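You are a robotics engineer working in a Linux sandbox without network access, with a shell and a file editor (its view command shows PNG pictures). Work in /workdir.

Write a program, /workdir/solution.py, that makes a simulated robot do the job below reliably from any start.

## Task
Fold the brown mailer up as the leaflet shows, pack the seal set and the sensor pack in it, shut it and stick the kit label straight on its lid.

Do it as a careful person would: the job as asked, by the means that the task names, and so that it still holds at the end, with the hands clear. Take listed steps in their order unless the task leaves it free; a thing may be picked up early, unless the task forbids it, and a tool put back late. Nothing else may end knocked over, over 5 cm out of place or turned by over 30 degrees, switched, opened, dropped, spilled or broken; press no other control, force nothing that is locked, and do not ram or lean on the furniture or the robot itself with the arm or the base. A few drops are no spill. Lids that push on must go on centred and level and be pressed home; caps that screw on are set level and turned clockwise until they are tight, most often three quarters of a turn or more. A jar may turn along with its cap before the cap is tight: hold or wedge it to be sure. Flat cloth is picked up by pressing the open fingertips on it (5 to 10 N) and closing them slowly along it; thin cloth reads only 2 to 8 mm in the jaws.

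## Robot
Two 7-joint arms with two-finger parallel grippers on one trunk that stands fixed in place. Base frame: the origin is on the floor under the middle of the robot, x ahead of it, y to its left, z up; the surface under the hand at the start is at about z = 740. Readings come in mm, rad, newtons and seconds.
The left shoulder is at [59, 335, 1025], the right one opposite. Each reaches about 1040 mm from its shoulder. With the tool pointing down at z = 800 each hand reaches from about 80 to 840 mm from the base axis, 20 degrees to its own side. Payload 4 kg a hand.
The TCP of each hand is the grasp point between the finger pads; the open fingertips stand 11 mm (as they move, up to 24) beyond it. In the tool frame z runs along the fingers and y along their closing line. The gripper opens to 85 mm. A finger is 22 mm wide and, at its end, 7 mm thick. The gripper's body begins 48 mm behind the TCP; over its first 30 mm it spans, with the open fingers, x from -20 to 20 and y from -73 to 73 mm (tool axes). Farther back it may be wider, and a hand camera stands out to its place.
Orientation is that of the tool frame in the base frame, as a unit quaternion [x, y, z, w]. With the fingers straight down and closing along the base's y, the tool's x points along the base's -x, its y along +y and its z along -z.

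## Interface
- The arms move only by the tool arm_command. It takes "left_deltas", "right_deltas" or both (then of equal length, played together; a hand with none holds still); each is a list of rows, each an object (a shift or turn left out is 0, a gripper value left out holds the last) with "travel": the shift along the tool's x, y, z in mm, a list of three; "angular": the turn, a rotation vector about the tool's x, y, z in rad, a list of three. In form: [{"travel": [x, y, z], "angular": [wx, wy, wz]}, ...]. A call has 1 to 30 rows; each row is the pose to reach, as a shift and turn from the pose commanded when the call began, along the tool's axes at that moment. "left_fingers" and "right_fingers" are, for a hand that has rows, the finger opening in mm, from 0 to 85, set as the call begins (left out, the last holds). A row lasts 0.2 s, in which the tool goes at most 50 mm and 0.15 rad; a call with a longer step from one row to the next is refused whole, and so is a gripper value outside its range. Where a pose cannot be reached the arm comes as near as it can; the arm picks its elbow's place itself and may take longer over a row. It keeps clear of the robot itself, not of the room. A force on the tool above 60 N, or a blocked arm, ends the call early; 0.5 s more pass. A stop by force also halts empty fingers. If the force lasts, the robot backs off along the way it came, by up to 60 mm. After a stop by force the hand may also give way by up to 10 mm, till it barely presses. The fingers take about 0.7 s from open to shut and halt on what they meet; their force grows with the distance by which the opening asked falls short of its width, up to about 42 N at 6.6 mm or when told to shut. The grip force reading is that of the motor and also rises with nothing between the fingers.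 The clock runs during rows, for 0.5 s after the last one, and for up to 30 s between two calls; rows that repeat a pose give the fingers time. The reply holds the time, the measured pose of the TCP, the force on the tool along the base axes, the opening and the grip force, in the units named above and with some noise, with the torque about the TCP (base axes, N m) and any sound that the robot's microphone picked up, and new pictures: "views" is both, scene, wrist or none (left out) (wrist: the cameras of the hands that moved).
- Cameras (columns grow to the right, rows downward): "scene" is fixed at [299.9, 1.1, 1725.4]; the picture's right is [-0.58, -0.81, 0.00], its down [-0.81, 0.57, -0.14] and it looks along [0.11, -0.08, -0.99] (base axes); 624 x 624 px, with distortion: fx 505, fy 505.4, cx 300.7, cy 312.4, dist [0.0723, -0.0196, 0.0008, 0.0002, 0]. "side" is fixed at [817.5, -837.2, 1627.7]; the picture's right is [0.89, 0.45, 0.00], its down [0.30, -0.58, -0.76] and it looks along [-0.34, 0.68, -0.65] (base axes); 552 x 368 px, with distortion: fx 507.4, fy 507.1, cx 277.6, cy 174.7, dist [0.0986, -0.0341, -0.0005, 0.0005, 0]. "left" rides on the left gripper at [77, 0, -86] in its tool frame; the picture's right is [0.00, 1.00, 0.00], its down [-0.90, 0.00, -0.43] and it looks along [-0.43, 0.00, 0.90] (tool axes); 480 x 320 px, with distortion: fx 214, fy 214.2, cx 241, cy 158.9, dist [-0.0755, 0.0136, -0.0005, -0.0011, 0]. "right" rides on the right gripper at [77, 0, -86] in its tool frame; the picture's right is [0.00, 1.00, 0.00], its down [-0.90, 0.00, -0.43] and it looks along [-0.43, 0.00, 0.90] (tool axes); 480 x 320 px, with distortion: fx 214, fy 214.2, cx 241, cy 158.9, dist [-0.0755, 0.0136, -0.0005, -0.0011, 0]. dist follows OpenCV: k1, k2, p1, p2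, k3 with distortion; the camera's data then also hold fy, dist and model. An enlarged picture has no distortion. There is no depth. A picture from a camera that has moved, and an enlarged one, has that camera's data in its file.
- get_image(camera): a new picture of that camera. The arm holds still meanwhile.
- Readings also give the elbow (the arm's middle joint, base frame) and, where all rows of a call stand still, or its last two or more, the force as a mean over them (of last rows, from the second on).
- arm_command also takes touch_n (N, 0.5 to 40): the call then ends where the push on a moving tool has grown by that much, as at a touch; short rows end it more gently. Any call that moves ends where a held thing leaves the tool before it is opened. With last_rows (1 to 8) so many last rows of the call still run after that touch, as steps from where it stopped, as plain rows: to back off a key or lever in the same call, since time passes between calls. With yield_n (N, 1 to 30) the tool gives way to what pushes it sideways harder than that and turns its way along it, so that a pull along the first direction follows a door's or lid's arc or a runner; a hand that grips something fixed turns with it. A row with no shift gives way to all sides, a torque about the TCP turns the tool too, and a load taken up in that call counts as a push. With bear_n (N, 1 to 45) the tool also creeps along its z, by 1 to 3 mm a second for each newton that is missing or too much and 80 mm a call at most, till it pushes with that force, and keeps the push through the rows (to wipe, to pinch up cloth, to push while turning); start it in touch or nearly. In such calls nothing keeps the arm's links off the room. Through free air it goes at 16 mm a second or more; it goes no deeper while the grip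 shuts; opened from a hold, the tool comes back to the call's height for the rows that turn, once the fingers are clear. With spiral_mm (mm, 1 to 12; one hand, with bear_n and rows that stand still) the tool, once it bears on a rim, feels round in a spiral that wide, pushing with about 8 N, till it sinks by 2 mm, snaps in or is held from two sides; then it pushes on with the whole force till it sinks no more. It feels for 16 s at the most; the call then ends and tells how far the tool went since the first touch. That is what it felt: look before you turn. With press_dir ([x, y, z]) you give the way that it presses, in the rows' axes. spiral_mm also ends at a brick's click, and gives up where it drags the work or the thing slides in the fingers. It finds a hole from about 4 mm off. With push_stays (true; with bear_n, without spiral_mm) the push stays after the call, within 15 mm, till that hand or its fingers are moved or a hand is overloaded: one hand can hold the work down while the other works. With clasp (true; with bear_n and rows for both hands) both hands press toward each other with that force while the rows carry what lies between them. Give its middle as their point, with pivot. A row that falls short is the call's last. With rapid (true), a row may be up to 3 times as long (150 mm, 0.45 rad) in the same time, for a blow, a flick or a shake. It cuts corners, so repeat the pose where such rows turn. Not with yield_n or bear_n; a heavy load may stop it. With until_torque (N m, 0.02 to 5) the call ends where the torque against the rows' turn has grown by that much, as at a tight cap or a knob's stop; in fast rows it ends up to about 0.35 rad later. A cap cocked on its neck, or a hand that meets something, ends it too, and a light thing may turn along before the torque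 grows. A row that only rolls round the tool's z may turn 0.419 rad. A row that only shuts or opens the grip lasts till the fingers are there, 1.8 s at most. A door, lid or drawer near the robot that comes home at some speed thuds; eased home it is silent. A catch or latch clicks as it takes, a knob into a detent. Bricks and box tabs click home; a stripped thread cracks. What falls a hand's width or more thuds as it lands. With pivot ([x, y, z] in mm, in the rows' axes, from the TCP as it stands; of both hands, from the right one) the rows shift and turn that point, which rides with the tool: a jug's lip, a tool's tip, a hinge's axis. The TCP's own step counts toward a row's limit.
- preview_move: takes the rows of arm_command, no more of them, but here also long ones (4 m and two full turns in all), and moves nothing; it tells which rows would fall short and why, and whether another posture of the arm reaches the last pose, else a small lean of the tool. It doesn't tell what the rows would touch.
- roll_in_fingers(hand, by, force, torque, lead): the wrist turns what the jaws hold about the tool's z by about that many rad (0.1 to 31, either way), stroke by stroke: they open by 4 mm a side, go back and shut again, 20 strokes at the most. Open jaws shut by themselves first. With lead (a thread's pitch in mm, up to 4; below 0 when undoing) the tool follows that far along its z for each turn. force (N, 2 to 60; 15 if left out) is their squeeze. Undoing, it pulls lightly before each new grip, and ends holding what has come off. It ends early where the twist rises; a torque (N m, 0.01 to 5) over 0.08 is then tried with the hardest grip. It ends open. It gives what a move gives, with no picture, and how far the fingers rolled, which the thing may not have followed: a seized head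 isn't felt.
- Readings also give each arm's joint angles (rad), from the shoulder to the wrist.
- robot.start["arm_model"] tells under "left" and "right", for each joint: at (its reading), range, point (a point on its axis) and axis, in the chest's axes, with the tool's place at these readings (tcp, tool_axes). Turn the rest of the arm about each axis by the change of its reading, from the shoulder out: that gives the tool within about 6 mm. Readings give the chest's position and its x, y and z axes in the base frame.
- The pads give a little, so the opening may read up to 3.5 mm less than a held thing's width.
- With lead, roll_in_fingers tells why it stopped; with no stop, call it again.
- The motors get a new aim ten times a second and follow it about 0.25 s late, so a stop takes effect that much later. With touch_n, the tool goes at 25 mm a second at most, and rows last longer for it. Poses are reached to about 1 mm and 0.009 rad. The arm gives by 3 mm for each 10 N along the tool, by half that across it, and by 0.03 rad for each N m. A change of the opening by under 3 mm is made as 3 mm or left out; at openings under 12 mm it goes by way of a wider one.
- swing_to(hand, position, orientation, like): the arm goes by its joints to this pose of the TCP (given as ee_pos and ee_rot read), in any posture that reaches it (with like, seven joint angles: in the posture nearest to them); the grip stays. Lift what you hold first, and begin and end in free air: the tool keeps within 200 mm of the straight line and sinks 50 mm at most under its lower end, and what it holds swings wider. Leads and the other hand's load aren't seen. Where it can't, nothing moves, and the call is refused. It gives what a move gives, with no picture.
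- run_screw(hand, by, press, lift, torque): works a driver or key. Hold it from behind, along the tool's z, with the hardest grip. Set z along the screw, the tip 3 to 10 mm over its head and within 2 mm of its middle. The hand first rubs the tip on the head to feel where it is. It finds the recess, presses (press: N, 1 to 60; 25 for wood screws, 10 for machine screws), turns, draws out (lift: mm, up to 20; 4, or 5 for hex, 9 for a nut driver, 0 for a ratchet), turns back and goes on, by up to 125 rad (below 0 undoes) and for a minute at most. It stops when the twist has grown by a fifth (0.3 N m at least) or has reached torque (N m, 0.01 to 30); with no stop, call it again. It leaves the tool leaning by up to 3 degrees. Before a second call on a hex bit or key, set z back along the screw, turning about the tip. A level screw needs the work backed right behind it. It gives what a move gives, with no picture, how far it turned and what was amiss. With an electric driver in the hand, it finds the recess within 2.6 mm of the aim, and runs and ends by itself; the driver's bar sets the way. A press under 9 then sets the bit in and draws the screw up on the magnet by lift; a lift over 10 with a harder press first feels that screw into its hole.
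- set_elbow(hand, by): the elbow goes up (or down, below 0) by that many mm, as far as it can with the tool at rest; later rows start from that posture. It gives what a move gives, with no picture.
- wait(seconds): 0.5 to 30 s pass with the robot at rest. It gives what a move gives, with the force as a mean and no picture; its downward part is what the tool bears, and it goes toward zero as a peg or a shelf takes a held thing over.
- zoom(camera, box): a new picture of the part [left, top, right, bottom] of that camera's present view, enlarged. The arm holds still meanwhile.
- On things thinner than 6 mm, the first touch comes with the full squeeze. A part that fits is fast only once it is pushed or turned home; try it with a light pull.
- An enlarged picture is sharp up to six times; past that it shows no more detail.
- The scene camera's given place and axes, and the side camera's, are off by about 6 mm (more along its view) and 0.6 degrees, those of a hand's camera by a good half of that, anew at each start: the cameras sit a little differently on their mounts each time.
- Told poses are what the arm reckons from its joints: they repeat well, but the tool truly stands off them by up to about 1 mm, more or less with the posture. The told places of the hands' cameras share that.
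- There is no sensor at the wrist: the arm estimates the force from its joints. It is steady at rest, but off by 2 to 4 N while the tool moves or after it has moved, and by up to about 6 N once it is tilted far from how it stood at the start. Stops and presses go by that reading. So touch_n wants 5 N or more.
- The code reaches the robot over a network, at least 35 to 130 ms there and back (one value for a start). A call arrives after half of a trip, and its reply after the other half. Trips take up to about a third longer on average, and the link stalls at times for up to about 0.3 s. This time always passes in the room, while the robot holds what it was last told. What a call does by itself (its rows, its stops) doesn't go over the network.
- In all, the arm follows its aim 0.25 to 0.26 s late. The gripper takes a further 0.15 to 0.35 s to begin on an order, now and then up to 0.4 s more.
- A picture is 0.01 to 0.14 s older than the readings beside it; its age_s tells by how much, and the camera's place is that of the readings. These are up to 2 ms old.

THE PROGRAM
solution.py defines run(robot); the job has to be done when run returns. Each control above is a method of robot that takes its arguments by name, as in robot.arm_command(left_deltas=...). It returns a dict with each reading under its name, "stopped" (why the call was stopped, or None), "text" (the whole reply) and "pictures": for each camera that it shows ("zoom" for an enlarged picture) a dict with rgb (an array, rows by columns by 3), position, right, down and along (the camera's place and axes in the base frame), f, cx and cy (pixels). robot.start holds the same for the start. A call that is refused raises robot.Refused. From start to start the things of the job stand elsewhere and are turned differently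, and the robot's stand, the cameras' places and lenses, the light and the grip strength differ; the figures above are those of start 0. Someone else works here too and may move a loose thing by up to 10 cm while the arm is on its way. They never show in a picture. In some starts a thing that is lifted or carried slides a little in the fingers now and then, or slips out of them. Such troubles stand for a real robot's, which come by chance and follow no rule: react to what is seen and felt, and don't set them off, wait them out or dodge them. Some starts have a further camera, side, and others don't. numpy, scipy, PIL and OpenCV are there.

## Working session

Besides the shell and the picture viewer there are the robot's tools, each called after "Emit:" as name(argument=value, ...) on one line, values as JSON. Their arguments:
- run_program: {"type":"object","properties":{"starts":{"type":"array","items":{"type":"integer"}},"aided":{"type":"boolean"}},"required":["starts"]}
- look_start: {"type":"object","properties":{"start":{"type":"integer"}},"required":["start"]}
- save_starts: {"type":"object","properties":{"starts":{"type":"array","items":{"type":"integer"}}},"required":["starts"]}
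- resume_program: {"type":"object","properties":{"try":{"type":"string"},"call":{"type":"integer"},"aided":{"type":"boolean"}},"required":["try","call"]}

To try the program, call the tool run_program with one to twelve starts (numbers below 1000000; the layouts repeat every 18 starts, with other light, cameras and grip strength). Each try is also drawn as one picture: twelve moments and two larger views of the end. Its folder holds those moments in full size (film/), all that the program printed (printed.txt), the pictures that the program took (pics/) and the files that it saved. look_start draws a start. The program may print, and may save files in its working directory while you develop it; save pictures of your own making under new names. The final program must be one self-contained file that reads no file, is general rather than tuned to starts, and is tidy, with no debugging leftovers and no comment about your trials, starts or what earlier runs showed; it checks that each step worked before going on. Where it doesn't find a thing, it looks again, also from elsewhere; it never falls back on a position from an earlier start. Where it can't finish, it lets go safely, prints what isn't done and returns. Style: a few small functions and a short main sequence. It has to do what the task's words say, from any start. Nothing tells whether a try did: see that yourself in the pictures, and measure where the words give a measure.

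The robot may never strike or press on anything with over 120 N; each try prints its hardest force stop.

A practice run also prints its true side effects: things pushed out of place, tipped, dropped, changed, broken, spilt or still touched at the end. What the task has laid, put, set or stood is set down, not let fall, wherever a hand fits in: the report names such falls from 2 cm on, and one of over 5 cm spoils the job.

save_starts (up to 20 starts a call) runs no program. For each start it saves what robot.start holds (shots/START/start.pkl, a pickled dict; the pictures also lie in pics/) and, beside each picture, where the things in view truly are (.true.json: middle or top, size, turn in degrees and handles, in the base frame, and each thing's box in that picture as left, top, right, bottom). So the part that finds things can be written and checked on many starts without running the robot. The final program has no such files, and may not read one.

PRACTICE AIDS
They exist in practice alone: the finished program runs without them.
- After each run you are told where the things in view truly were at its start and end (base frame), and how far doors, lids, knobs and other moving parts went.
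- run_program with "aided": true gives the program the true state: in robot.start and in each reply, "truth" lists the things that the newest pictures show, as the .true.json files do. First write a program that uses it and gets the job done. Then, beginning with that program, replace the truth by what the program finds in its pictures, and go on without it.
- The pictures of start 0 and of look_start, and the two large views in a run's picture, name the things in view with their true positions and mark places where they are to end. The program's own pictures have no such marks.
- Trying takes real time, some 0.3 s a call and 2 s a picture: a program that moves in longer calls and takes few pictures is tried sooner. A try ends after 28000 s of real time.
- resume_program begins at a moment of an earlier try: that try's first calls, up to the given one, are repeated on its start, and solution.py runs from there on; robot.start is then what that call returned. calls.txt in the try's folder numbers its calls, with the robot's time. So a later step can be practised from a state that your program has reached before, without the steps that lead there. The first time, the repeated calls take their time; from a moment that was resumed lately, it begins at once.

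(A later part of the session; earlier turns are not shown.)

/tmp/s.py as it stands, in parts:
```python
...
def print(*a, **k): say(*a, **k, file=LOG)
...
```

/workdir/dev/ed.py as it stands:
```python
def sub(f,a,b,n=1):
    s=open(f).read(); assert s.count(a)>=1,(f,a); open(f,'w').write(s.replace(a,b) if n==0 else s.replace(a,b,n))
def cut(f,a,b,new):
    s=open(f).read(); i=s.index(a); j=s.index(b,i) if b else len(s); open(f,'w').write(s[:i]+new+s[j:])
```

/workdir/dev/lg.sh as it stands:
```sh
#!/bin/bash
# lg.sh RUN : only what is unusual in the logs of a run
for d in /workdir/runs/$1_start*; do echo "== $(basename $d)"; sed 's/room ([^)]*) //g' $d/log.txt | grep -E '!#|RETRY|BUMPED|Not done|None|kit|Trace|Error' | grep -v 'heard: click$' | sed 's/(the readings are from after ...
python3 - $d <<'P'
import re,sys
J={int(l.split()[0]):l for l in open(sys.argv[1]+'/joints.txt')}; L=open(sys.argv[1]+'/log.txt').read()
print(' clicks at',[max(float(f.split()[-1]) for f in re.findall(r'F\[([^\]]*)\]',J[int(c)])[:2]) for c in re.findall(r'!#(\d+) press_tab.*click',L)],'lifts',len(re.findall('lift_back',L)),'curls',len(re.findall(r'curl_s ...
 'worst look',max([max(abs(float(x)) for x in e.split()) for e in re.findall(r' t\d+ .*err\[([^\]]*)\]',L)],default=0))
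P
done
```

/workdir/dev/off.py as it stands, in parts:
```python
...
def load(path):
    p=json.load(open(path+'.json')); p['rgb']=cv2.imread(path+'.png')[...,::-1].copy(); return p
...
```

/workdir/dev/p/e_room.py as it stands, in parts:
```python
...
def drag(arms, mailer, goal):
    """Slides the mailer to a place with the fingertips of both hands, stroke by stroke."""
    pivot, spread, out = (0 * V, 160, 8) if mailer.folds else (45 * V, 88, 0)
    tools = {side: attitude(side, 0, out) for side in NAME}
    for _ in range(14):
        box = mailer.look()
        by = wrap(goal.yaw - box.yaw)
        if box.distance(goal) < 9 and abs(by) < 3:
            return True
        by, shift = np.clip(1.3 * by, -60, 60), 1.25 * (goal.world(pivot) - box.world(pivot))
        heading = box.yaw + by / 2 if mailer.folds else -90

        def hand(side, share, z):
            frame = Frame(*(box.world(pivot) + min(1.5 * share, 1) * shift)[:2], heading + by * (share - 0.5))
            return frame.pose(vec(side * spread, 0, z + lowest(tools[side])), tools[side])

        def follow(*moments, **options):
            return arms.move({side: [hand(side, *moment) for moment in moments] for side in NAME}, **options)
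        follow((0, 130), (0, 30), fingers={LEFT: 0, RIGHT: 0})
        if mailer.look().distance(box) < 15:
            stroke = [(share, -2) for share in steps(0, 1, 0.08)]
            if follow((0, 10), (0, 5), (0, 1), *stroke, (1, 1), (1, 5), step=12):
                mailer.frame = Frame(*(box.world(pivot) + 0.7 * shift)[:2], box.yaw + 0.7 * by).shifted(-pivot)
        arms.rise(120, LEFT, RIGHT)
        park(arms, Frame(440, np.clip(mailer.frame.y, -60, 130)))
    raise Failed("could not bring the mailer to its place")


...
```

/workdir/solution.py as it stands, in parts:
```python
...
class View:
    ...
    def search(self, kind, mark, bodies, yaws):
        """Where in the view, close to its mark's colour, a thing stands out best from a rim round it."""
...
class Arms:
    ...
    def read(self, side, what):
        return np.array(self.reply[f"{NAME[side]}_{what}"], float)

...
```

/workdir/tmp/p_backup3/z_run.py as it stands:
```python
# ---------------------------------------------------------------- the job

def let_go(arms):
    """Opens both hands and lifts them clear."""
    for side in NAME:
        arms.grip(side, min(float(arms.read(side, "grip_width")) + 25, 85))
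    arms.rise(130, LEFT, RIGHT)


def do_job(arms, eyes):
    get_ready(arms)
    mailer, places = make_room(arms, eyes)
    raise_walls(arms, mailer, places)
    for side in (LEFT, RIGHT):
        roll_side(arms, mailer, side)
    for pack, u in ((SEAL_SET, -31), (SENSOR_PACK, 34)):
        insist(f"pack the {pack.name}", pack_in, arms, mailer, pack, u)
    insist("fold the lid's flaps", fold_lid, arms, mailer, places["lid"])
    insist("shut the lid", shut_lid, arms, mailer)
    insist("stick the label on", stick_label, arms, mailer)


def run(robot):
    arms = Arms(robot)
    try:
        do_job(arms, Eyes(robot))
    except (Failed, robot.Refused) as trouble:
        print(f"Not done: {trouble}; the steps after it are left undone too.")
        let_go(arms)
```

Emit:
run_program(starts=[202,205,209,211,213,214], aided=true)

```text
start 202: the program ran to its end; ended at 1221 s after 663 calls; force stops 0; side effects: none; picture: runs/096_start202/film.png
truly, at the start (base frame, mm): brown mailer middle [421.0, 29.0, 741.0], turned -108.0 degrees; seal set middle [475.0, 371.0, 748.0], turned 19.0 degrees; brown mailer inside top [425.0, 27.0, 743.0], turned -108.0 degrees; sensor pack middle [625.0, 271.0, 748.0], turned 149.0 degrees; kit label middle [569.0, -244.0, 815.0], turned -120.0 degrees; brown mailer right lid wing middle [541.0, -114.0, 741.0], turned to 0.0 degrees (shut 90.0, open 0.0); brown mailer right back ear middle [462.0, -98.0, 741.0], turned to 0.0 degrees (shut 90.0, open 0.0); brown mailer lid middle [572.0, -21.0, 741.0], turned to -0.0 degrees (shut 90.0, open 0.0); brown mailer back wall middle [497.0, 3.0, 741.0], turned to -0.0 degrees (shut 90.0, open 0.0); brown mailer tuck flap middle [643.0, -44.0, 741.0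], turned to -0.0 degrees (shut 90.0, open 0.0); brown mailer left inner wall middle [477.0, 199.0, 741.0], turned to -0.0 degrees (shut 90.0, open 0.0); brown mailer right outer wall middle [385.0, -83.0, 741.0], turned to -0.0 degrees (shut 90.0, open 0.0); brown mailer right wall top middle [375.0, -113.0, 741.0], turned to -0.0 degrees (shut 90.0, open 0.0); brown mailer left wall top middle [468.0, 170.0, 741.0], turned to -0.0 degrees (shut 90.0, open 0.0); label dispenser middle [643.0, -286.0, 797.0], turned -120.0 degrees; brown mailer right inner wall middle [365.0, -142.0, 741.0], turned to -0.0 degrees (shut 90.0, open 0.0)
truly, at the end (base frame, mm): brown mailer middle [418.0, 90.0, 741.0], turned -88.0 degrees; seal set middle [416.0, 60.0, 751.0], turned 1.0 degrees; brown mailer inside top [422.0, 90.0, 743.0], turned -88.0 degrees; sensor pack middle [417.0, 131.0, 751.0], turned 180.0 degrees; kit label middle [418.0, 70.0, 798.0], turned -88.0 degrees; brown mailer right wall top middle [420.0, 5.0, 799.0], turned to 81.6 degrees (shut 90.0, open 0.0); brown mailer left wall top middle [415.0, 175.0, 799.0], turned to 82.8 degrees (shut 90.0, open 0.0); brown mailer right outer wall middle [420.0, 2.0, 770.0], turned to 89.6 degrees (shut 90.0, open 0.0); brown mailer left outer wall middle [415.0, 179.0, 770.0], turned to 89.5 degrees (shut 90.0, open 0.0); brown mailer right inner wall middle [420.0, 9.0, 772.0], turned to 97.6 degrees (shut 90.0, open 0.0); brown mailer right front ear middle [391.0, 4.0, 769.0], turned to 89.4 degrees (shut 90.0, open 0.0); brown mailer left inner wall middle [415.0, 172.0, 772.0], turned to 96.5 degrees (shut 90.0, open 0.0); brown mailer right back ear middle [449.0, 6.0, 768.0], turned to 89.5 degrees (shut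 90.0, open 0.0); brown mailer left front ear middle [386.0, 174.0, 769.0], turned to 89.4 degrees (shut 90.0, open 0.0); brown mailer left back ear middle [444.0, 176.0, 768.0], turned to 89.5 degrees (shut 90.0, open 0.0); brown mailer right lid wing middle [421.0, 18.0, 776.0], turned to 102.8 degrees (shut 90.0, open 0.0)
truly, parts that move: brown mailer right lid wing turns from 90 (shut) to 0 (open) degrees: 0 at the start, 0 to 172 on the way, 102.8 at the end; brown mailer right back ear turns from 90 (shut) to 0 (open) degrees: 0 at the start, -41.8 to 171.5 on the way, 89.5 at the end; brown mailer lid turns from 90 (shut) to 0 (open) degrees: -0 at the start, -3.3 to 91.5 on the way, 91.5 at the end; brown mailer back wall turns from 90 (shut) to 0 (open) degrees: -0 at the start, -2 to 154.6 on the way, 91.1 at the end; brown mailer tuck flap turns from 90 (shut) to 0 (open) degrees: -0 at the start, -0 to 116 on the way, 88 at the end; brown mailer left inner wall turns from 90 (shut) to 0 (open) degrees: -0 at the start, -0 to 102.6 on the way, 96.5 at the end; brown mailer right outer wall turns from 90 (shut) to 0 (open) degrees: -0 at the start, -1.9 to 90.5 on the way, 89.6 at the end; brown mailer right wall top turns from 90 (shut) to 0 (open) degrees: -0 at the start, -0.9 to 84.6 on the way, 81.6 at the end
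SHUFFLED 175 (475,50,27) (354,436,-99) (639,339,16)
 #663 see_on_lid:1247 kit  (419,70,-88) err[ 1.  -0.1 -0.2]

start 205: the program ran to its end; ended at 1254 s after 668 calls; force stops 0; side effects: none; picture: runs/096_start205/film.png
truly, at the start (base frame, mm): brown mailer middle [332.0, -89.0, 741.0], turned -74.0 degrees; seal set middle [362.0, 184.0, 748.0], turned 19.0 degrees; brown mailer inside top [336.0, -88.0, 743.0], turned -74.0 degrees; sensor pack middle [614.0, 227.0, 748.0], turned 106.0 degrees; kit label middle [497.0, -364.0, 815.0], turned -69.0 degrees; label dispenser middle [576.0, -333.0, 797.0], turned -69.0 degrees; brown mailer right back ear middle [437.0, -172.0, 741.0], turned to 0.0 degrees (shut 90.0, open 0.0); brown mailer right inner wall middle [381.0, -263.0, 741.0], turned to -0.0 degrees (shut 90.0, open 0.0); brown mailer right wall top middle [373.0, -233.0, 741.0], turned to -0.0 degrees (shut 90.0, open 0.0); brown mailer right lid wing middle [512.0, -140.0, 741.0], turned to 0.0 degrees (shut 90.0, open 0.0); brown mailer right outer wall middle [364.0, -202.0, 741.0], turned to -0.0 degrees (shut 90.0, open 0.0); brown mailer left lid wing middle [459.0, 48.0, 741.0], turned to 0.0 degrees (shut 90.0, open 0.0); brown mailer right front ear middle [286.0, -214.0, 741.0], turned to -0.0 degrees (shut 90.0, open 0.0); brown mailer left back ear middle [379.0, 35.0, 741.0], turned to 0.0 degrees (shut 90.0, open 0.0); brown mailer back wall middle [410.0, -68.0, 741.0], turned to -0.0 degrees (shut 90.0, open 0.0); brown mailer lid middle [485.0, -46.0, 741.0], turned to -0.0 degrees (shut 90.0, open 0.0)
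truly, at the end (base frame, mm): brown mailer middle [417.0, 89.0, 741.0], turned -87.0 degrees; seal set middle [421.0, 60.0, 751.0], turned 3.0 degrees; brown mailer inside top [421.0, 89.0, 743.0], turned -87.0 degrees; sensor pack middle [419.0, 128.0, 751.0], turned 3.0 degrees; kit label middle [417.0, 66.0, 798.0], turned -87.0 degrees; brown mailer left wall top middle [413.0, 174.0, 799.0], turned to 81.8 degrees (shut 90.0, open 0.0); brown mailer right wall top middle [421.0, 4.0, 799.0], turned to 75.0 degrees (shut 90.0, open 0.0); brown mailer left outer wall middle [413.0, 177.0, 770.0], turned to 89.6 degrees (shut 90.0, open 0.0); brown mailer right outer wall middle [421.0, 0.0, 770.0], turned to 89.7 degrees (shut 90.0, open 0.0); brown mailer right inner wall middle [421.0, 7.0, 773.0], turned to 104.1 degrees (shut 90.0, open 0.0); brown mailer left inner wall middle [413.0, 170.0, 772.0], turned to 97.4 degrees (shut 90.0, open 0.0); brown mailer left front ear middle [383.0, 172.0, 769.0], turned to 89.4 degrees (shut 90.0, open 0.0); brown mailer right front ear middle [392.0, 2.0, 769.0], turned to 89.5 degrees (shut 90.0, open 0.0); brown mailer left back ear middle [441.0, 175.0, 768.0], turned to 89.5 degrees (shut 90.0, open 0.0); brown mailer right back ear middle [450.0, 5.0, 768.0], turned to 89.5 degrees (shut 90.0, open 0.0); brown mailer left lid wing middle [414.0, 161.0, 776.0], turned to 103.1 degrees (shut 90.0, open 0.0)
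truly, parts that move: brown mailer right back ear turns from 90 (shut) to 0 (open) degrees: 0 at the start, -40.9 to 171.9 on the way, 89.5 at the end; brown mailer right inner wall turns from 90 (shut) to 0 (open) degrees: -0 at the start, -0 to 128.9 on the way, 104.1 at the end; brown mailer right wall top turns from 90 (shut) to 0 (open) degrees: -0 at the start, -2.2 to 80.8 on the way, 75 at the end; brown mailer right lid wing turns from 90 (shut) to 0 (open) degrees: 0 at the start, 0 to 172 on the way, 102.8 at the end; brown mailer right outer wall turns from 90 (shut) to 0 (open) degrees: -0 at the start, -1.3 to 90.5 on the way, 89.7 at the end; brown mailer left lid wing turns from 90 (shut) to 0 (open) degrees: 0 at the start, 0 to 172 on the way, 103.1 at the end; brown mailer right front ear turns from 90 (shut) to 0 (open) degrees: -0 at the start, -54.5 to 171 on the way, 89.5 at the end; brown mailer left back ear turns from 90 (shut) to 0 (open) degrees: 0 at the start, -40.9 to 168.9 on the way, 89.5 at the end
SHUFFLED 174 (473,146,-235) (705,187,-75) (653,491,-11)
 #668 see_on_lid:1247 kit  (418,66,-86) err[ 0.6 -0.2  0.7]

start 209: the program ran to its end; ended at 1226 s after 644 calls; force stops 1, the hardest at 60 N; side effects: none; picture: runs/096_start209/film.png
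truly, at the start (base frame, mm): brown mailer middle [386.0, 19.0, 741.0], turned -60.0 degrees; seal set middle [483.0, 280.0, 748.0], turned -77.0 degrees; brown mailer inside top [390.0, 21.0, 743.0], turned -60.0 degrees; sensor pack middle [389.0, 262.0, 748.0], turned -52.0 degrees; kit label middle [615.0, -271.0, 815.0], turned -104.0 degrees; brown mailer right outer wall middle [446.0, -82.0, 741.0], turned to -0.0 degrees (shut 90.0, open 0.0); brown mailer right wall top middle [462.0, -109.0, 741.0], turned to -0.0 degrees (shut 90.0, open 0.0); brown mailer right inner wall middle [477.0, -136.0, 741.0], turned to -0.0 degrees (shut 90.0, open 0.0); brown mailer right front ear middle [373.0, -113.0, 741.0], turned to -0.0 degrees (shut 90.0, open 0.0); brown mailer right back ear middle [508.0, -34.0, 741.0], turned to 0.0 degrees (shut 90.0, open 0.0); brown mailer left lid wing middle [474.0, 184.0, 741.0], turned to 0.0 degrees (shut 90.0, open 0.0); brown mailer front wall middle [318.0, -21.0, 741.0], turned to 0.0 degrees (shut 90.0, open 0.0); brown mailer back wall middle [456.0, 60.0, 741.0], turned to -0.0 degrees (shut 90.0, open 0.0); brown mailer right lid wing middle [573.0, 15.0, 741.0], turned to 0.0 degrees (shut 90.0, open 0.0); brown mailer left back ear middle [400.0, 152.0, 741.0], turned to 0.0 degrees (shut 90.0, open 0.0); brown mailer lid middle [523.0, 99.0, 741.0], turned to -0.0 degrees (shut 90.0, open 0.0)
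truly, at the end (base frame, mm): brown mailer middle [418.0, 93.0, 741.0], turned -87.0 degrees; seal set middle [422.0, 63.0, 751.0], turned -177.0 degrees; brown mailer inside top [422.0, 93.0, 743.0], turned -87.0 degrees; sensor pack middle [420.0, 134.0, 751.0], turned 2.0 degrees; kit label middle [418.0, 72.0, 798.0], turned -86.0 degrees; brown mailer left wall top middle [414.0, 178.0, 799.0], turned to 80.8 degrees (shut 90.0, open 0.0); brown mailer right wall top middle [422.0, 8.0, 799.0], turned to 75.0 degrees (shut 90.0, open 0.0); brown mailer left outer wall middle [414.0, 181.0, 770.0], turned to 89.6 degrees (shut 90.0, open 0.0); brown mailer right outer wall middle [422.0, 5.0, 770.0], turned to 89.7 degrees (shut 90.0, open 0.0); brown mailer left inner wall middle [414.0, 174.0, 772.0], turned to 98.4 degrees (shut 90.0, open 0.0); brown mailer right inner wall middle [422.0, 12.0, 773.0], turned to 104.0 degrees (shut 90.0, open 0.0); brown mailer left front ear middle [384.0, 176.0, 769.0], turned to 89.4 degrees (shut 90.0, open 0.0); brown mailer left back ear middle [442.0, 179.0, 768.0], turned to 89.5 degrees (shut 90.0, open 0.0); brown mailer right front ear middle [393.0, 6.0, 769.0], turned to 89.5 degrees (shut 90.0, open 0.0); brown mailer right back ear middle [451.0, 9.0, 768.0], turned to 89.5 degrees (shut 90.0, open 0.0); brown mailer left lid wing middle [415.0, 165.0, 776.0], turned to 103.1 degrees (shut 90.0, open 0.0)
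truly, parts that move: brown mailer right outer wall turns from 90 (shut) to 0 (open) degrees: -0 at the start, -1.3 to 90.5 on the way, 89.7 at the end; brown mailer right wall top turns from 90 (shut) to 0 (open) degrees: -0 at the start, -2.6 to 79.8 on the way, 75 at the end; brown mailer right inner wall turns from 90 (shut) to 0 (open) degrees: -0 at the start, -0 to 131.5 on the way, 104 at the end; brown mailer right front ear turns from 90 (shut) to 0 (open) degrees: -0 at the start, -50.6 to 167.5 on the way, 89.5 at the end; brown mailer right back ear turns from 90 (shut) to 0 (open) degrees: 0 at the start, -47.5 to 170.5 on the way, 89.5 at the end; brown mailer left lid wing turns from 90 (shut) to 0 (open) degrees: 0 at the start, 0 to 172 on the way, 103.1 at the end; brown mailer front wall turns from 90 (shut) to 0 (open) degrees: 0 at the start, 0 to 154.3 on the way, 89.3 at the end; brown mailer back wall turns from 90 (shut) to 0 (open) degrees: -0 at the start, -1.4 to 156.5 on the way, 91.2 at the end
SHUFFLED 141 (503,38,-242) (282,455,13) (586,410,-121)
 #644 see_on_lid:1247 kit  (418,71,-86) err[ 0.1 -0.9  0.2]

start 211: the program ran to its end; ended at 1208 s after 659 calls; force stops 0; side effects: none; picture: runs/096_start211/film.png
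truly, at the start (base frame, mm): brown mailer middle [456.0, 98.0, 741.0], turned -106.0 degrees; seal set middle [349.0, 331.0, 748.0], turned -130.0 degrees; brown mailer inside top [460.0, 96.0, 743.0], turned -106.0 degrees; sensor pack middle [536.0, 360.0, 748.0], turned 51.0 degrees; kit label middle [416.0, -305.0, 815.0], turned -76.0 degrees; label dispenser middle [499.0, -284.0, 797.0], turned -76.0 degrees; brown mailer right back ear middle [502.0, -27.0, 741.0], turned to 0.0 degrees (shut 90.0, open 0.0); brown mailer right lid wing middle [582.0, -40.0, 741.0], turned to 0.0 degrees (shut 90.0, open 0.0); brown mailer right inner wall middle [407.0, -76.0, 741.0], turned to -0.0 degrees (shut 90.0, open 0.0); brown mailer right wall top middle [416.0, -46.0, 741.0], turned to -0.0 degrees (shut 90.0, open 0.0); brown mailer right outer wall middle [424.0, -15.0, 741.0], turned to -0.0 degrees (shut 90.0, open 0.0); brown mailer left inner wall middle [505.0, 271.0, 741.0], turned to -0.0 degrees (shut 90.0, open 0.0); brown mailer lid middle [609.0, 54.0, 741.0], turned to -0.0 degrees (shut 90.0, open 0.0); brown mailer left wall top middle [497.0, 241.0, 741.0], turned to -0.0 degrees (shut 90.0, open 0.0); brown mailer back wall middle [533.0, 76.0, 741.0], turned to -0.0 degrees (shut 90.0, open 0.0); brown mailer tuck flap middle [680.0, 34.0, 741.0], turned to -0.0 degrees (shut 90.0, open 0.0)
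truly, at the end (base frame, mm): brown mailer middle [413.0, 89.0, 741.0], turned -88.0 degrees; seal set middle [415.0, 61.0, 751.0], turned -178.0 degrees; brown mailer inside top [417.0, 90.0, 743.0], turned -88.0 degrees; sensor pack middle [414.0, 130.0, 751.0], turned 0.0 degrees; kit label middle [413.0, 68.0, 798.0], turned -88.0 degrees; label dispenser middle [499.0, -284.0, 797.0], turned -76.0 degrees; brown mailer right wall top middle [415.0, 4.0, 799.0], turned to 75.5 degrees (shut 90.0, open 0.0); brown mailer left wall top middle [410.0, 175.0, 799.0], turned to 80.6 degrees (shut 90.0, open 0.0); brown mailer right outer wall middle [415.0, 1.0, 770.0], turned to 89.7 degrees (shut 90.0, open 0.0); brown mailer left outer wall middle [410.0, 178.0, 770.0], turned to 89.6 degrees (shut 90.0, open 0.0); brown mailer right inner wall middle [415.0, 8.0, 773.0], turned to 103.6 degrees (shut 90.0, open 0.0); brown mailer left inner wall middle [410.0, 171.0, 772.0], turned to 98.6 degrees (shut 90.0, open 0.0); brown mailer right front ear middle [386.0, 3.0, 769.0], turned to 89.5 degrees (shut 90.0, open 0.0); brown mailer right back ear middle [444.0, 5.0, 768.0], turned to 89.5 degrees (shut 90.0, open 0.0); brown mailer left front ear middle [380.0, 174.0, 769.0], turned to 89.4 degrees (shut 90.0, open 0.0); brown mailer left back ear middle [438.0, 175.0, 768.0], turned to 89.5 degrees (shut 90.0, open 0.0)
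truly, parts that move: brown mailer right back ear turns from 90 (shut) to 0 (open) degrees: 0 at the start, -40.6 to 167.6 on the way, 89.5 at the end; brown mailer right lid wing turns from 90 (shut) to 0 (open) degrees: 0 at the start, 0 to 172 on the way, 102.7 at the end; brown mailer right inner wall turns from 90 (shut) to 0 (open) degrees: -0 at the start, -0 to 128.8 on the way, 103.6 at the end; brown mailer right wall top turns from 90 (shut) to 0 (open) degrees: -0 at the start, -2.2 to 79.7 on the way, 75.5 at the end; brown mailer right outer wall turns from 90 (shut) to 0 (open) degrees: -0 at the start, -1.4 to 90.5 on the way, 89.7 at the end; brown mailer left inner wall turns from 90 (shut) to 0 (open) degrees: -0 at the start, -0 to 104.4 on the way, 98.6 at the end; brown mailer lid turns from 90 (shut) to 0 (open) degrees: -0 at the start, -2.9 to 91.5 on the way, 91.5 at the end; brown mailer left wall top turns from 90 (shut) to 0 (open) degrees: -0 at the start, -0.4 to 91.8 on the way, 80.6 at the end
SHUFFLED 157 (512,61,-242) (252,487,-129) (576,473,-120)
 #659 see_on_lid:1247 kit  (412,68,-88) err[-0.8  0.2 -0.4]

start 213: the program crashed; ended at 363 s after 189 calls; force stops 0; side effects: none; picture: runs/096_start213/film.png
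truly, at the start (base frame, mm): brown mailer middle [472.0, -23.0, 741.0], turned -107.0 degrees; seal set middle [433.0, 320.0, 748.0], turned -65.0 degrees; brown mailer inside top [476.0, -24.0, 743.0], turned -107.0 degrees; sensor pack middle [667.0, 178.0, 748.0], turned 58.0 degrees; kit label middle [580.0, -322.0, 815.0], turned -102.0 degrees; brown mailer right back ear middle [517.0, -148.0, 741.0], turned to 0.0 degrees (shut 90.0, open 0.0); brown mailer right inner wall middle [421.0, -195.0, 741.0], turned to -0.0 degrees (shut 90.0, open 0.0); brown mailer right wall top middle [430.0, -165.0, 741.0], turned to -0.0 degrees (shut 90.0, open 0.0); brown mailer right outer wall middle [439.0, -135.0, 741.0], turned to -0.0 degrees (shut 90.0, open 0.0); brown mailer left inner wall middle [524.0, 150.0, 741.0], turned to -0.0 degrees (shut 90.0, open 0.0); brown mailer right lid wing middle [597.0, -161.0, 741.0], turned to 0.0 degrees (shut 90.0, open 0.0); brown mailer left wall top middle [515.0, 120.0, 741.0], turned to -0.0 degrees (shut 90.0, open 0.0); label dispenser middle [663.0, -340.0, 797.0], turned -102.0 degrees; brown mailer left front ear middle [428.0, 103.0, 741.0], turned to -0.0 degrees (shut 90.0, open 0.0); brown mailer left outer wall middle [506.0, 90.0, 741.0], turned to -0.0 degrees (shut 90.0, open 0.0); brown mailer right front ear middle [367.0, -103.0, 741.0], turned to -0.0 degrees (shut 90.0, open 0.0)
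truly, at the end (base frame, mm): brown mailer middle [494.0, -27.0, 742.0], turned 31.0 degrees; seal set middle [541.0, 397.0, 748.0], turned -180.0 degrees; brown mailer inside top [492.0, -23.0, 743.0], turned 31.0 degrees; sensor pack middle [638.0, 398.0, 748.0], turned 0.0 degrees; kit label middle [580.0, -322.0, 815.0], turned -102.0 degrees; brown mailer tuck flap middle [373.0, 173.0, 742.0], turned to 0.3 degrees (shut 90.0, open 0.0); brown mailer right lid wing middle [495.0, 160.0, 742.0], turned to 0.4 degrees (shut 90.0, open 0.0); brown mailer lid middle [412.0, 109.0, 741.0], turned to 0.0 degrees (shut 90.0, open 0.0); brown mailer left front ear middle [442.0, -150.0, 742.0], turned to 0.3 degrees (shut 90.0, open 0.0); brown mailer right back ear middle [545.0, 96.0, 742.0], turned to 0.4 degrees (shut 90.0, open 0.0); label dispenser middle [663.0, -340.0, 797.0], turned -102.0 degrees; brown mailer left inner wall middle [340.0, -120.0, 742.0], turned to 0.1 degrees (shut 90.0, open 0.0); brown mailer left wall top middle [366.0, -104.0, 742.0], turned to 0.5 degrees (shut 90.0, open 0.0); brown mailer back wall middle [452.0, 42.0, 742.0], turned to -0.0 degrees (shut 90.0, open 0.0); brown mailer left outer wall middle [394.0, -87.0, 742.0], turned to 0.0 degrees (shut 90.0, open 0.0); brown mailer left lid wing middle [328.0, 59.0, 742.0], turned to 0.3 degrees (shut 90.0, open 0.0)
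truly, parts that move: brown mailer right back ear turns from 90 (shut) to 0 (open) degrees: 0 at the start, 0 to 0.4 on the way, 0.4 at the end; brown mailer right inner wall turns from 90 (shut) to 0 (open) degrees: -0 at the start, -0 to -0 on the way, 0 at the end; brown mailer right wall top turns from 90 (shut) to 0 (open) degrees: -0 at the start, -0 to 0.4 on the way, 0.4 at the end; brown mailer right outer wall turns from 90 (shut) to 0 (open) degrees: -0 at the start, -0 to 0.1 on the way, 0.1 at the end; brown mailer left inner wall turns from 90 (shut) to 0 (open) degrees: -0 at the start, -0 to 0.1 on the way, 0.1 at the end; brown mailer right lid wing turns from 90 (shut) to 0 (open) degrees: 0 at the start, 0 to 0.4 on the way, 0.4 at the end; brown mailer left wall top turns from 90 (shut) to 0 (open) degrees: -0 at the start, -0 to 0.8 on the way, 0.5 at the end; brown mailer left front ear turns from 90 (shut) to 0 (open) degrees: -0 at the start, -0 to 0.3 on the way, 0.3 at the end
Traceback (most recent call last):
  File "solution.py", line 1447, in run
    insist('shuffle', drag, arms, mailer, goal)
    ~~~~~~^^^^^^^^^^^^^^^^^^^^^^^^^^^^^^^^^^^^^
  File "solution.py", line 1404, in insist_
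    return insist0(what, counted, *a)
  File "solution.py", line 556, in insist
    if step(arms, *arguments):
       ~~~~^^^^^^^^^^^^^^^^^^
  File "solution.py", line 1400, in counted
    try: r = step(*b)
             ~~~~^^^^
  File "solution.py", line 660, in drag
    raise Failed("could not bring the mailer to its place")
<run_path>.Failed: could not bring the mailer to its place

start 214: the program crashed; ended at 354 s after 179 calls; force stops 0; side effects: none; picture: runs/096_start214/film.png
truly, at the start (base frame, mm): brown mailer middle [490.0, 165.0, 741.0], turned -102.0 degrees; seal set middle [579.0, 488.0, 748.0], turned -169.0 degrees; brown mailer inside top [494.0, 164.0, 743.0], turned -102.0 degrees; sensor pack middle [739.0, 391.0, 748.0], turned -7.0 degrees; kit label middle [566.0, -307.0, 815.0], turned -87.0 degrees; brown mailer right inner wall middle [453.0, -11.0, 741.0], turned to -0.0 degrees (shut 90.0, open 0.0); brown mailer right wall top middle [459.0, 19.0, 741.0], turned to -0.0 degrees (shut 90.0, open 0.0); brown mailer right front ear middle [391.0, 76.0, 741.0], turned to -0.0 degrees (shut 90.0, open 0.0); brown mailer left inner wall middle [527.0, 341.0, 741.0], turned to -0.0 degrees (shut 90.0, open 0.0); brown mailer right outer wall middle [466.0, 51.0, 741.0], turned to -0.0 degrees (shut 90.0, open 0.0); brown mailer left wall top middle [521.0, 311.0, 741.0], turned to -0.0 degrees (shut 90.0, open 0.0); brown mailer left outer wall middle [514.0, 279.0, 741.0], turned to -0.0 degrees (shut 90.0, open 0.0); brown mailer left front ear middle [435.0, 286.0, 741.0], turned to -0.0 degrees (shut 90.0, open 0.0); brown mailer left back ear middle [589.0, 254.0, 741.0], turned to 0.0 degrees (shut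 90.0, open 0.0); brown mailer right back ear middle [544.0, 44.0, 741.0], turned to 0.0 degrees (shut 90.0, open 0.0); brown mailer front wall middle [412.0, 181.0, 741.0], turned to 0.0 degrees (shut 90.0, open 0.0)
truly, at the end (base frame, mm): brown mailer middle [502.0, -3.0, 742.0], turned 3.0 degrees; seal set middle [559.0, 465.0, 748.0], turned -180.0 degrees; brown mailer inside top [502.0, 1.0, 743.0], turned 3.0 degrees; sensor pack middle [655.0, 445.0, 748.0], turned 0.0 degrees; kit label middle [566.0, -307.0, 815.0], turned -87.0 degrees; brown mailer tuck flap middle [490.0, 229.0, 742.0], turned to 0.3 degrees (shut 90.0, open 0.0); brown mailer left lid wing middle [396.0, 150.0, 742.0], turned to 0.4 degrees (shut 90.0, open 0.0); brown mailer lid middle [494.0, 155.0, 741.0], turned to 0.0 degrees (shut 90.0, open 0.0); label dispenser middle [650.0, -303.0, 797.0], turned -87.0 degrees; brown mailer right lid wing middle [592.0, 160.0, 742.0], turned to 0.3 degrees (shut 90.0, open 0.0); brown mailer left front ear middle [399.0, -87.0, 742.0], turned to 0.0 degrees (shut 90.0, open 0.0); brown mailer front wall middle [506.0, -83.0, 742.0], turned to 0.3 degrees (shut 90.0, open 0.0); brown mailer back wall middle [498.0, 77.0, 742.0], turned to -0.0 degrees (shut 90.0, open 0.0); brown mailer left back ear middle [391.0, 70.0, 742.0], turned to 0.4 degrees (shut 90.0, open 0.0); brown mailer right back ear middle [605.0, 81.0, 742.0], turned to 0.2 degrees (shut 90.0, open 0.0); brown mailer right front ear middle [613.0, -76.0, 742.0], turned to 0.2 degrees (shut 90.0, open 0.0)
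truly, parts that move: brown mailer right inner wall turns from 90 (shut) to 0 (open) degrees: -0 at the start, -0 to -0 on the way, 0 at the end; brown mailer right wall top turns from 90 (shut) to 0 (open) degrees: -0 at the start, -0 to 0.3 on the way, 0.3 at the end; brown mailer right front ear turns from 90 (shut) to 0 (open) degrees: -0 at the start, -0 to 0.2 on the way, 0.2 at the end; brown mailer left inner wall turns from 90 (shut) to 0 (open) degrees: -0 at the start, -0 to -0 on the way, 0 at the end; brown mailer right outer wall turns from 90 (shut) to 0 (open) degrees: -0 at the start, -0 to 0.2 on the way, 0.1 at the end; brown mailer left wall top turns from 90 (shut) to 0 (open) degrees: -0 at the start, -0 to -0 on the way, 0 at the end; brown mailer left outer wall turns from 90 (shut) to 0 (open) degrees: -0 at the start, -0 to -0 on the way, 0 at the end; brown mailer left front ear turns from 90 (shut) to 0 (open) degrees: -0 at the start, -0 to -0 on the way, 0 at the end
Traceback (most recent call last):
  File "solution.py", line 1447, in run
    insist('shuffle', drag, arms, mailer, goal)
    ~~~~~~^^^^^^^^^^^^^^^^^^^^^^^^^^^^^^^^^^^^^
  File "solution.py", line 1404, in insist_
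    return insist0(what, counted, *a)
  File "solution.py", line 556, in insist
    if step(arms, *arguments):
       ~~~~^^^^^^^^^^^^^^^^^^
  File "solution.py", line 1400, in counted
    try: r = step(*b)
             ~~~~^^^^
  File "solution.py", line 660, in drag
    raise Failed("could not bring the mailer to its place")
<run_path>.Failed: could not bring the mailer to its place
```

```bash
cd /workdir/runs; for s in 213 214; do echo == $s; grep 'drag' 096_start$s/log.txt | cut -c1-150 | head -24; grep 'drag:6' 096_start$s/joints.txt | sed -n '11,14p' | cut -c1-200;  done; echo; grep -B2 -A2 'passed its' 096_start209/log.txt | cut -c1-160; cd ../dev;  ./lg.sh 096 | grep -v 'kit\|heard: click\|aside' | cut -c1-150 | head -30
```

```text
== 213
89 drag:656 l [430.  88. 769.] 0.65 0.71 0.11 1.87 -0.13 0.57 -0.97 F[-0.  1. -1.] w0 g19 | r [517. -64. 769.] 0.49 0.84 -0.05 1.54 0.05 0.76 -0.04 F[ 1. -0. -0.] w0 g19 |
90 drag:658 l [430.  88. 890.] 0.68 0.49 0.15 1.77 -0.09 0.90 -1.01 F[3. 1. 1.] w0 g19 | r [517. -64. 889.] 0.49 0.66 -0.06 1.44 0.04 1.04 -0.04 F[-0. -1. -1.] w0 g20 |
95 drag:653 l [495.  78. 794.] 0.39 0.77 -0.21 1.62 0.21 0.78 -0.17 F[2. 1. 2.] w0 g19 | r [408. -74. 794.] 0.85 0.65 0.32 1.90 -0.32 0.64 -0.85 F[ 0. -0. -0.] w0 g20 |
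97 drag:656 l [428.  91. 769.] 0.64 0.70 0.10 1.89 -0.12 0.56 -0.99 F[ 3.  2. -1.] w0 g19 | r [516. -61. 769.] 0.54 0.84 0.01 1.54 -0.01 0.76 -0.00 F[ 1. -0.  0.] w0 g20 |
== 214
79 drag:656 l [461. 123. 769.] 0.58 0.72 0.16 1.84 -0.18 0.60 -0.83 F[-1.  0.  0.] w0 g15 | r [549. -29. 769.] 0.50 0.92 -0.10 1.35 0.10 0.88 -0.10 F[0. 2. 1.] w0 g16 |
80 drag:658 l [461. 123. 889.] 0.62 0.51 0.21 1.74 -0.13 0.91 -0.88 F[-1. -2. -0.] w0 g16 | r [549. -30. 889.] 0.49 0.76 -0.11 1.24 0.08 1.14 -0.08 F[ 1. -0.  1.] w0 g16 |
85 drag:653 l [523. 120. 794.] 0.34 0.77 -0.14 1.61 0.14 0.78 -0.21 F[-2.  1.  0.] w0 g16 | r [467. -46. 794.] 0.58 0.74 -0.03 1.66 0.03 0.75 -0.96 F[ 1. -0.  3.] w0 g16 |
87 drag:656 l [474. 128. 770.] 0.48 0.73 0.05 1.80 -0.06 0.61 -0.72 F[-0. -1. -1.] w0 g16 | r [530. -38. 769.] 0.43 0.90 -0.22 1.44 0.23 0.84 -0.40 F[-1.  1.  1.] w0 g16 |

   !#417 press_tab:961 heard: click
 #454 t880 curl_side:945 (456,1,-90) err[-0.3 -0.6 -0.1] left outer~42 | F=90 B=89 lfe=85 rfe=90 lbe=87 rbe=90 rO=90 rT=76 rI=103
   !#466 press_tab:961 stopped in row 3 (left hand): the force on the tool passed its limit at 60 N (the readings are from after the stop)
   !#471 press_tab:961 heard: click
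 #517 look_around:594 sens (541,394,-92) err[-1.  -3.5 -0.7]
== 096_start202
   RETRY #154 shuffle
   RETRY #169 shuffle
 clicks at [47.0, 2.0] lifts 2 curls 2 worst look 2.0
== 096_start205
   RETRY #153 shuffle
   RETRY #168 shuffle
 clicks at [40.0, 5.0] lifts 2 curls 2 worst look 1.5
== 096_start209
   RETRY #120 shuffle
   RETRY #135 shuffle
   !#466 press_tab:961 stopped in row 3 (left hand): LIMIT 60 N 
 clicks at [48.0, 9.0] lifts 2 curls 2 worst look 1.2
== 096_start211
   RETRY #136 shuffle
   RETRY #151 shuffle
 clicks at [43.0, 3.0] lifts 2 curls 2 worst look 1.2
== 096_start213
 clicks at [] lifts 0 curls 0 worst look 0
== 096_start214
 clicks at [] lifts 0 curls 0 worst look 0
```

```bash
cd /workdir/dev; python3 - <<'P'
import pickle,glob,re
for s in (213,214,202):
    fs=sorted(glob.glob(f'/workdir/runs/096_start{s}/st*.pkl'),key=lambda f:int(re.findall(r'st(\d+).pkl',f)[0]))
    out=[]
    for f in fs[:56]:
        e,fr,_=pickle.load(open(f,'rb')); t='(%.0f,%.0f,%.0f)'%fr
        if not out or abs(out[-1][1][0]-fr[0])+abs(out[-1][1][1]-fr[1])+abs(out[-1][1][2]-fr[2])>2: out.append((t,fr))
    print(s,*[o[0] for o in out])
P
```

```text
213 (471,-22,253) (417,99,265) (406,101,269) (408,-15,308) (433,-39,336) (455,-39,356) (469,-37,371) (479,-32,380) (484,-31,383) (487,-29,386) (489,-28,388) (489,-28,389) (491,-27,390) (492,-27,391)
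214 (491,166,258) (432,112,266) (428,100,270) (451,2,309) (479,-5,338) (493,-3,352) (497,-2,356) (499,-2,358) (500,-2,360) (502,-2,361) (502,-2,363)
202 (422,28,252) (411,96,265) (404,101,271) (412,53,312) (432,41,341) (446,40,362) (458,43,373) (465,46,379) (469,48,382) (470,48,383) (471,49,384) (471,50,24) (468,50,-1) (459,51,-25) (437,66,-54) (411,92,-84) (406,98,-89) (414,98,-88) (410,98,-88) (408,99,-87) (404,98,-86) (402,98,-86) (406,150,-90) (405,150,-90) (406,149,-91)
```

```bash
cd /workdir/dev; cat > seq.py <<'P'
import pickle,glob,re,sys
for s in sys.argv[1:]:
    fs=sorted(glob.glob(f'/workdir/runs/{s}/st*.pkl'),key=lambda f:int(re.findall(r'st(\d+).pkl',f)[0]))
    out=[]
    for f in fs:
        e,fr,fo=pickle.load(open(f,'rb')); t='(%.0f,%.0f,%.0f)'%(fr[0],fr[1],(fr[2]+270)%360-270)
        if fo: break
        if not out or abs(out[-1][1][0]-fr[0])+abs(out[-1][1][1]-fr[1])+abs(out[-1][1][2]-fr[2])>2: out.append((t,fr))
    print(s,*[o[0] for o in out])
P
python3 seq.py 096_start205 096_start209 096_start211 094_start150 090_start132
```

```text
096_start205 (334,-90,-74) (395,94,-90) (406,100,-90) (404,149,-132) (429,160,-159) (443,163,-177) (459,162,-194) (471,158,-210) (478,153,-220) (477,150,-228) (476,148,-231) (476,149,-232) (460,137,-204) (455,142,-184) (446,143,-162) (433,137,-139) (412,115,-106) (405,102,-91)
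096_start209 (386,20,-60) (393,101,-90) (443,44,-134) (456,57,-161) (471,61,-185) (486,57,-207) (498,47,-228) (502,40,-239) (503,39,-239) (453,65,-201) (440,63,-178) (426,58,-152) (404,42,-117) (381,16,-93) (397,102,-91)
096_start211 (456,98,-106) (410,104,-93) (405,101,-90) (451,73,-129) (467,77,-155) (480,82,-177) (493,82,-198) (507,77,-214) (513,68,-229) (514,63,-239) (468,153,-200) (453,153,-178) (438,149,-157) (416,137,-131) (397,112,-98) (398,106,-90)
094_start150 (548,12,-255) (482,147,-217) (460,150,-192) (445,148,-171) (430,143,-149) (408,125,-119) (393,105,-95) (393,101,-90) (407,101,-90)
090_start132 (549,12,-256) (488,148,-218) (459,148,-190) (441,145,-165) (417,136,-138) (396,110,-103) (395,101,-91) (405,100,-90)
```

```bash
cd /workdir/dev; python3 - <<'P'
from ed import *
sub('p/e_room.py','for _ in range(14):','for _ in range(20):')
P
./mk.sh p/*.py; cd ..; python3 - <<'P'
import ast,re
s=open('solution.py').read(); t=ast.parse(s)
L=s.split('\n'); print(len(L),'lines; longest',max(map(len,L)))
print('trailing ws',[i+1 for i,l in enumerate(L) if l!=l.rstrip()])
print('3+ blanks',[s[:m.start()].count('\n')+1 for m in re.finditer(r'\n\n\n\n',s)])
names=[n.name for n in ast.walk(t) if isinstance(n,(ast.FunctionDef,ast.ClassDef))]+[x.id for n in t.body if isinstance(n,ast.Assign) for x in ast.walk(n.targets[0]) if isinstance(x,ast.Name)]
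print('unused',[n for n in names if len(re.findall(r'\b'+n+r'\b',s))<2])
print('longest functions',sorted([(n.end_lineno-n.lineno+1,n.name) for n in ast.walk(t) if isinstance(n,ast.FunctionDef)])[-5:])
print([ (i+1,l) for i,l in enumerate(L) if re.search(r'print|open\(|truth|pickle|start\b|trial|debug',l)])
print([(i+1) for i,l in enumerate(L) if l.startswith('# ----') and (L[i-1] or L[i-2] or not L[i-3])])
P
python3 -m pyflakes solution.py 2>&1 | head
```

```text
1335 lines; longest 118
trailing ws []
3+ blanks [177]
unused ['run']
longest functions [(23, 'calibrate'), (24, 'curl_side'), (25, 'move'), (26, 'drag'), (29, 'shut_lid')]
[(297, '        def residuals(trial):'), (298, '            miss = misses(trial * spreads) / tolerance'), (299, '            return np.r_[0.5 * np.sign(miss) * np.sqrt(np.log1p(miss ** 2)), trial]'), (331, '        whole = self.robot.start["pictures"]["scene"]'), (431, '        self.robot, self.reply, self.clicked = robot, robot.start, False'), (1026, 'def rake(arms, box, side, out, start, *way):'), (1030, '    arms.move({side: [at(*start, 130), at(*start, 60)]}, fingers={side: 0})'), (1031, '    arms.move({side: at(*start, 10)}, step=5, touch_n=7)'), (1033, '    way = [at(*point, z) for point in (start, *way) for _ in range(3)]'), (1333, '        print(f"Stopped: {trouble}. Not done: {\', \'.join(undone)}.")')]
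[181]
python3.13: No module named pyflakes
```

```bash
cd /workdir/dev; python3 - <<'P'
import glob
for f in sorted(glob.glob('p/*.py')):
    s=open(f).read().strip('\n')+'\n'
    open(f,'w').write(s if f.endswith('z_run.py') else s+'\n\n')
P
./mk.sh p/*.py; cd ..; python3 - <<'P'
import re,ast
s=open('solution.py').read(); ast.parse(s); L=s.split('\n')
print(len(L),re.findall(r'\n\n\n\n',s),[(i+1) for i,l in enumerate(L) if l.startswith('# ----') and (L[i-1] or L[i-2] or not L[i-3])])
P
cp solution.py dev/final_1.py; md5sum solution.py
```

```text
1334 [] []
991161367adefbc6fdce814d0a4a85de  solution.py
```

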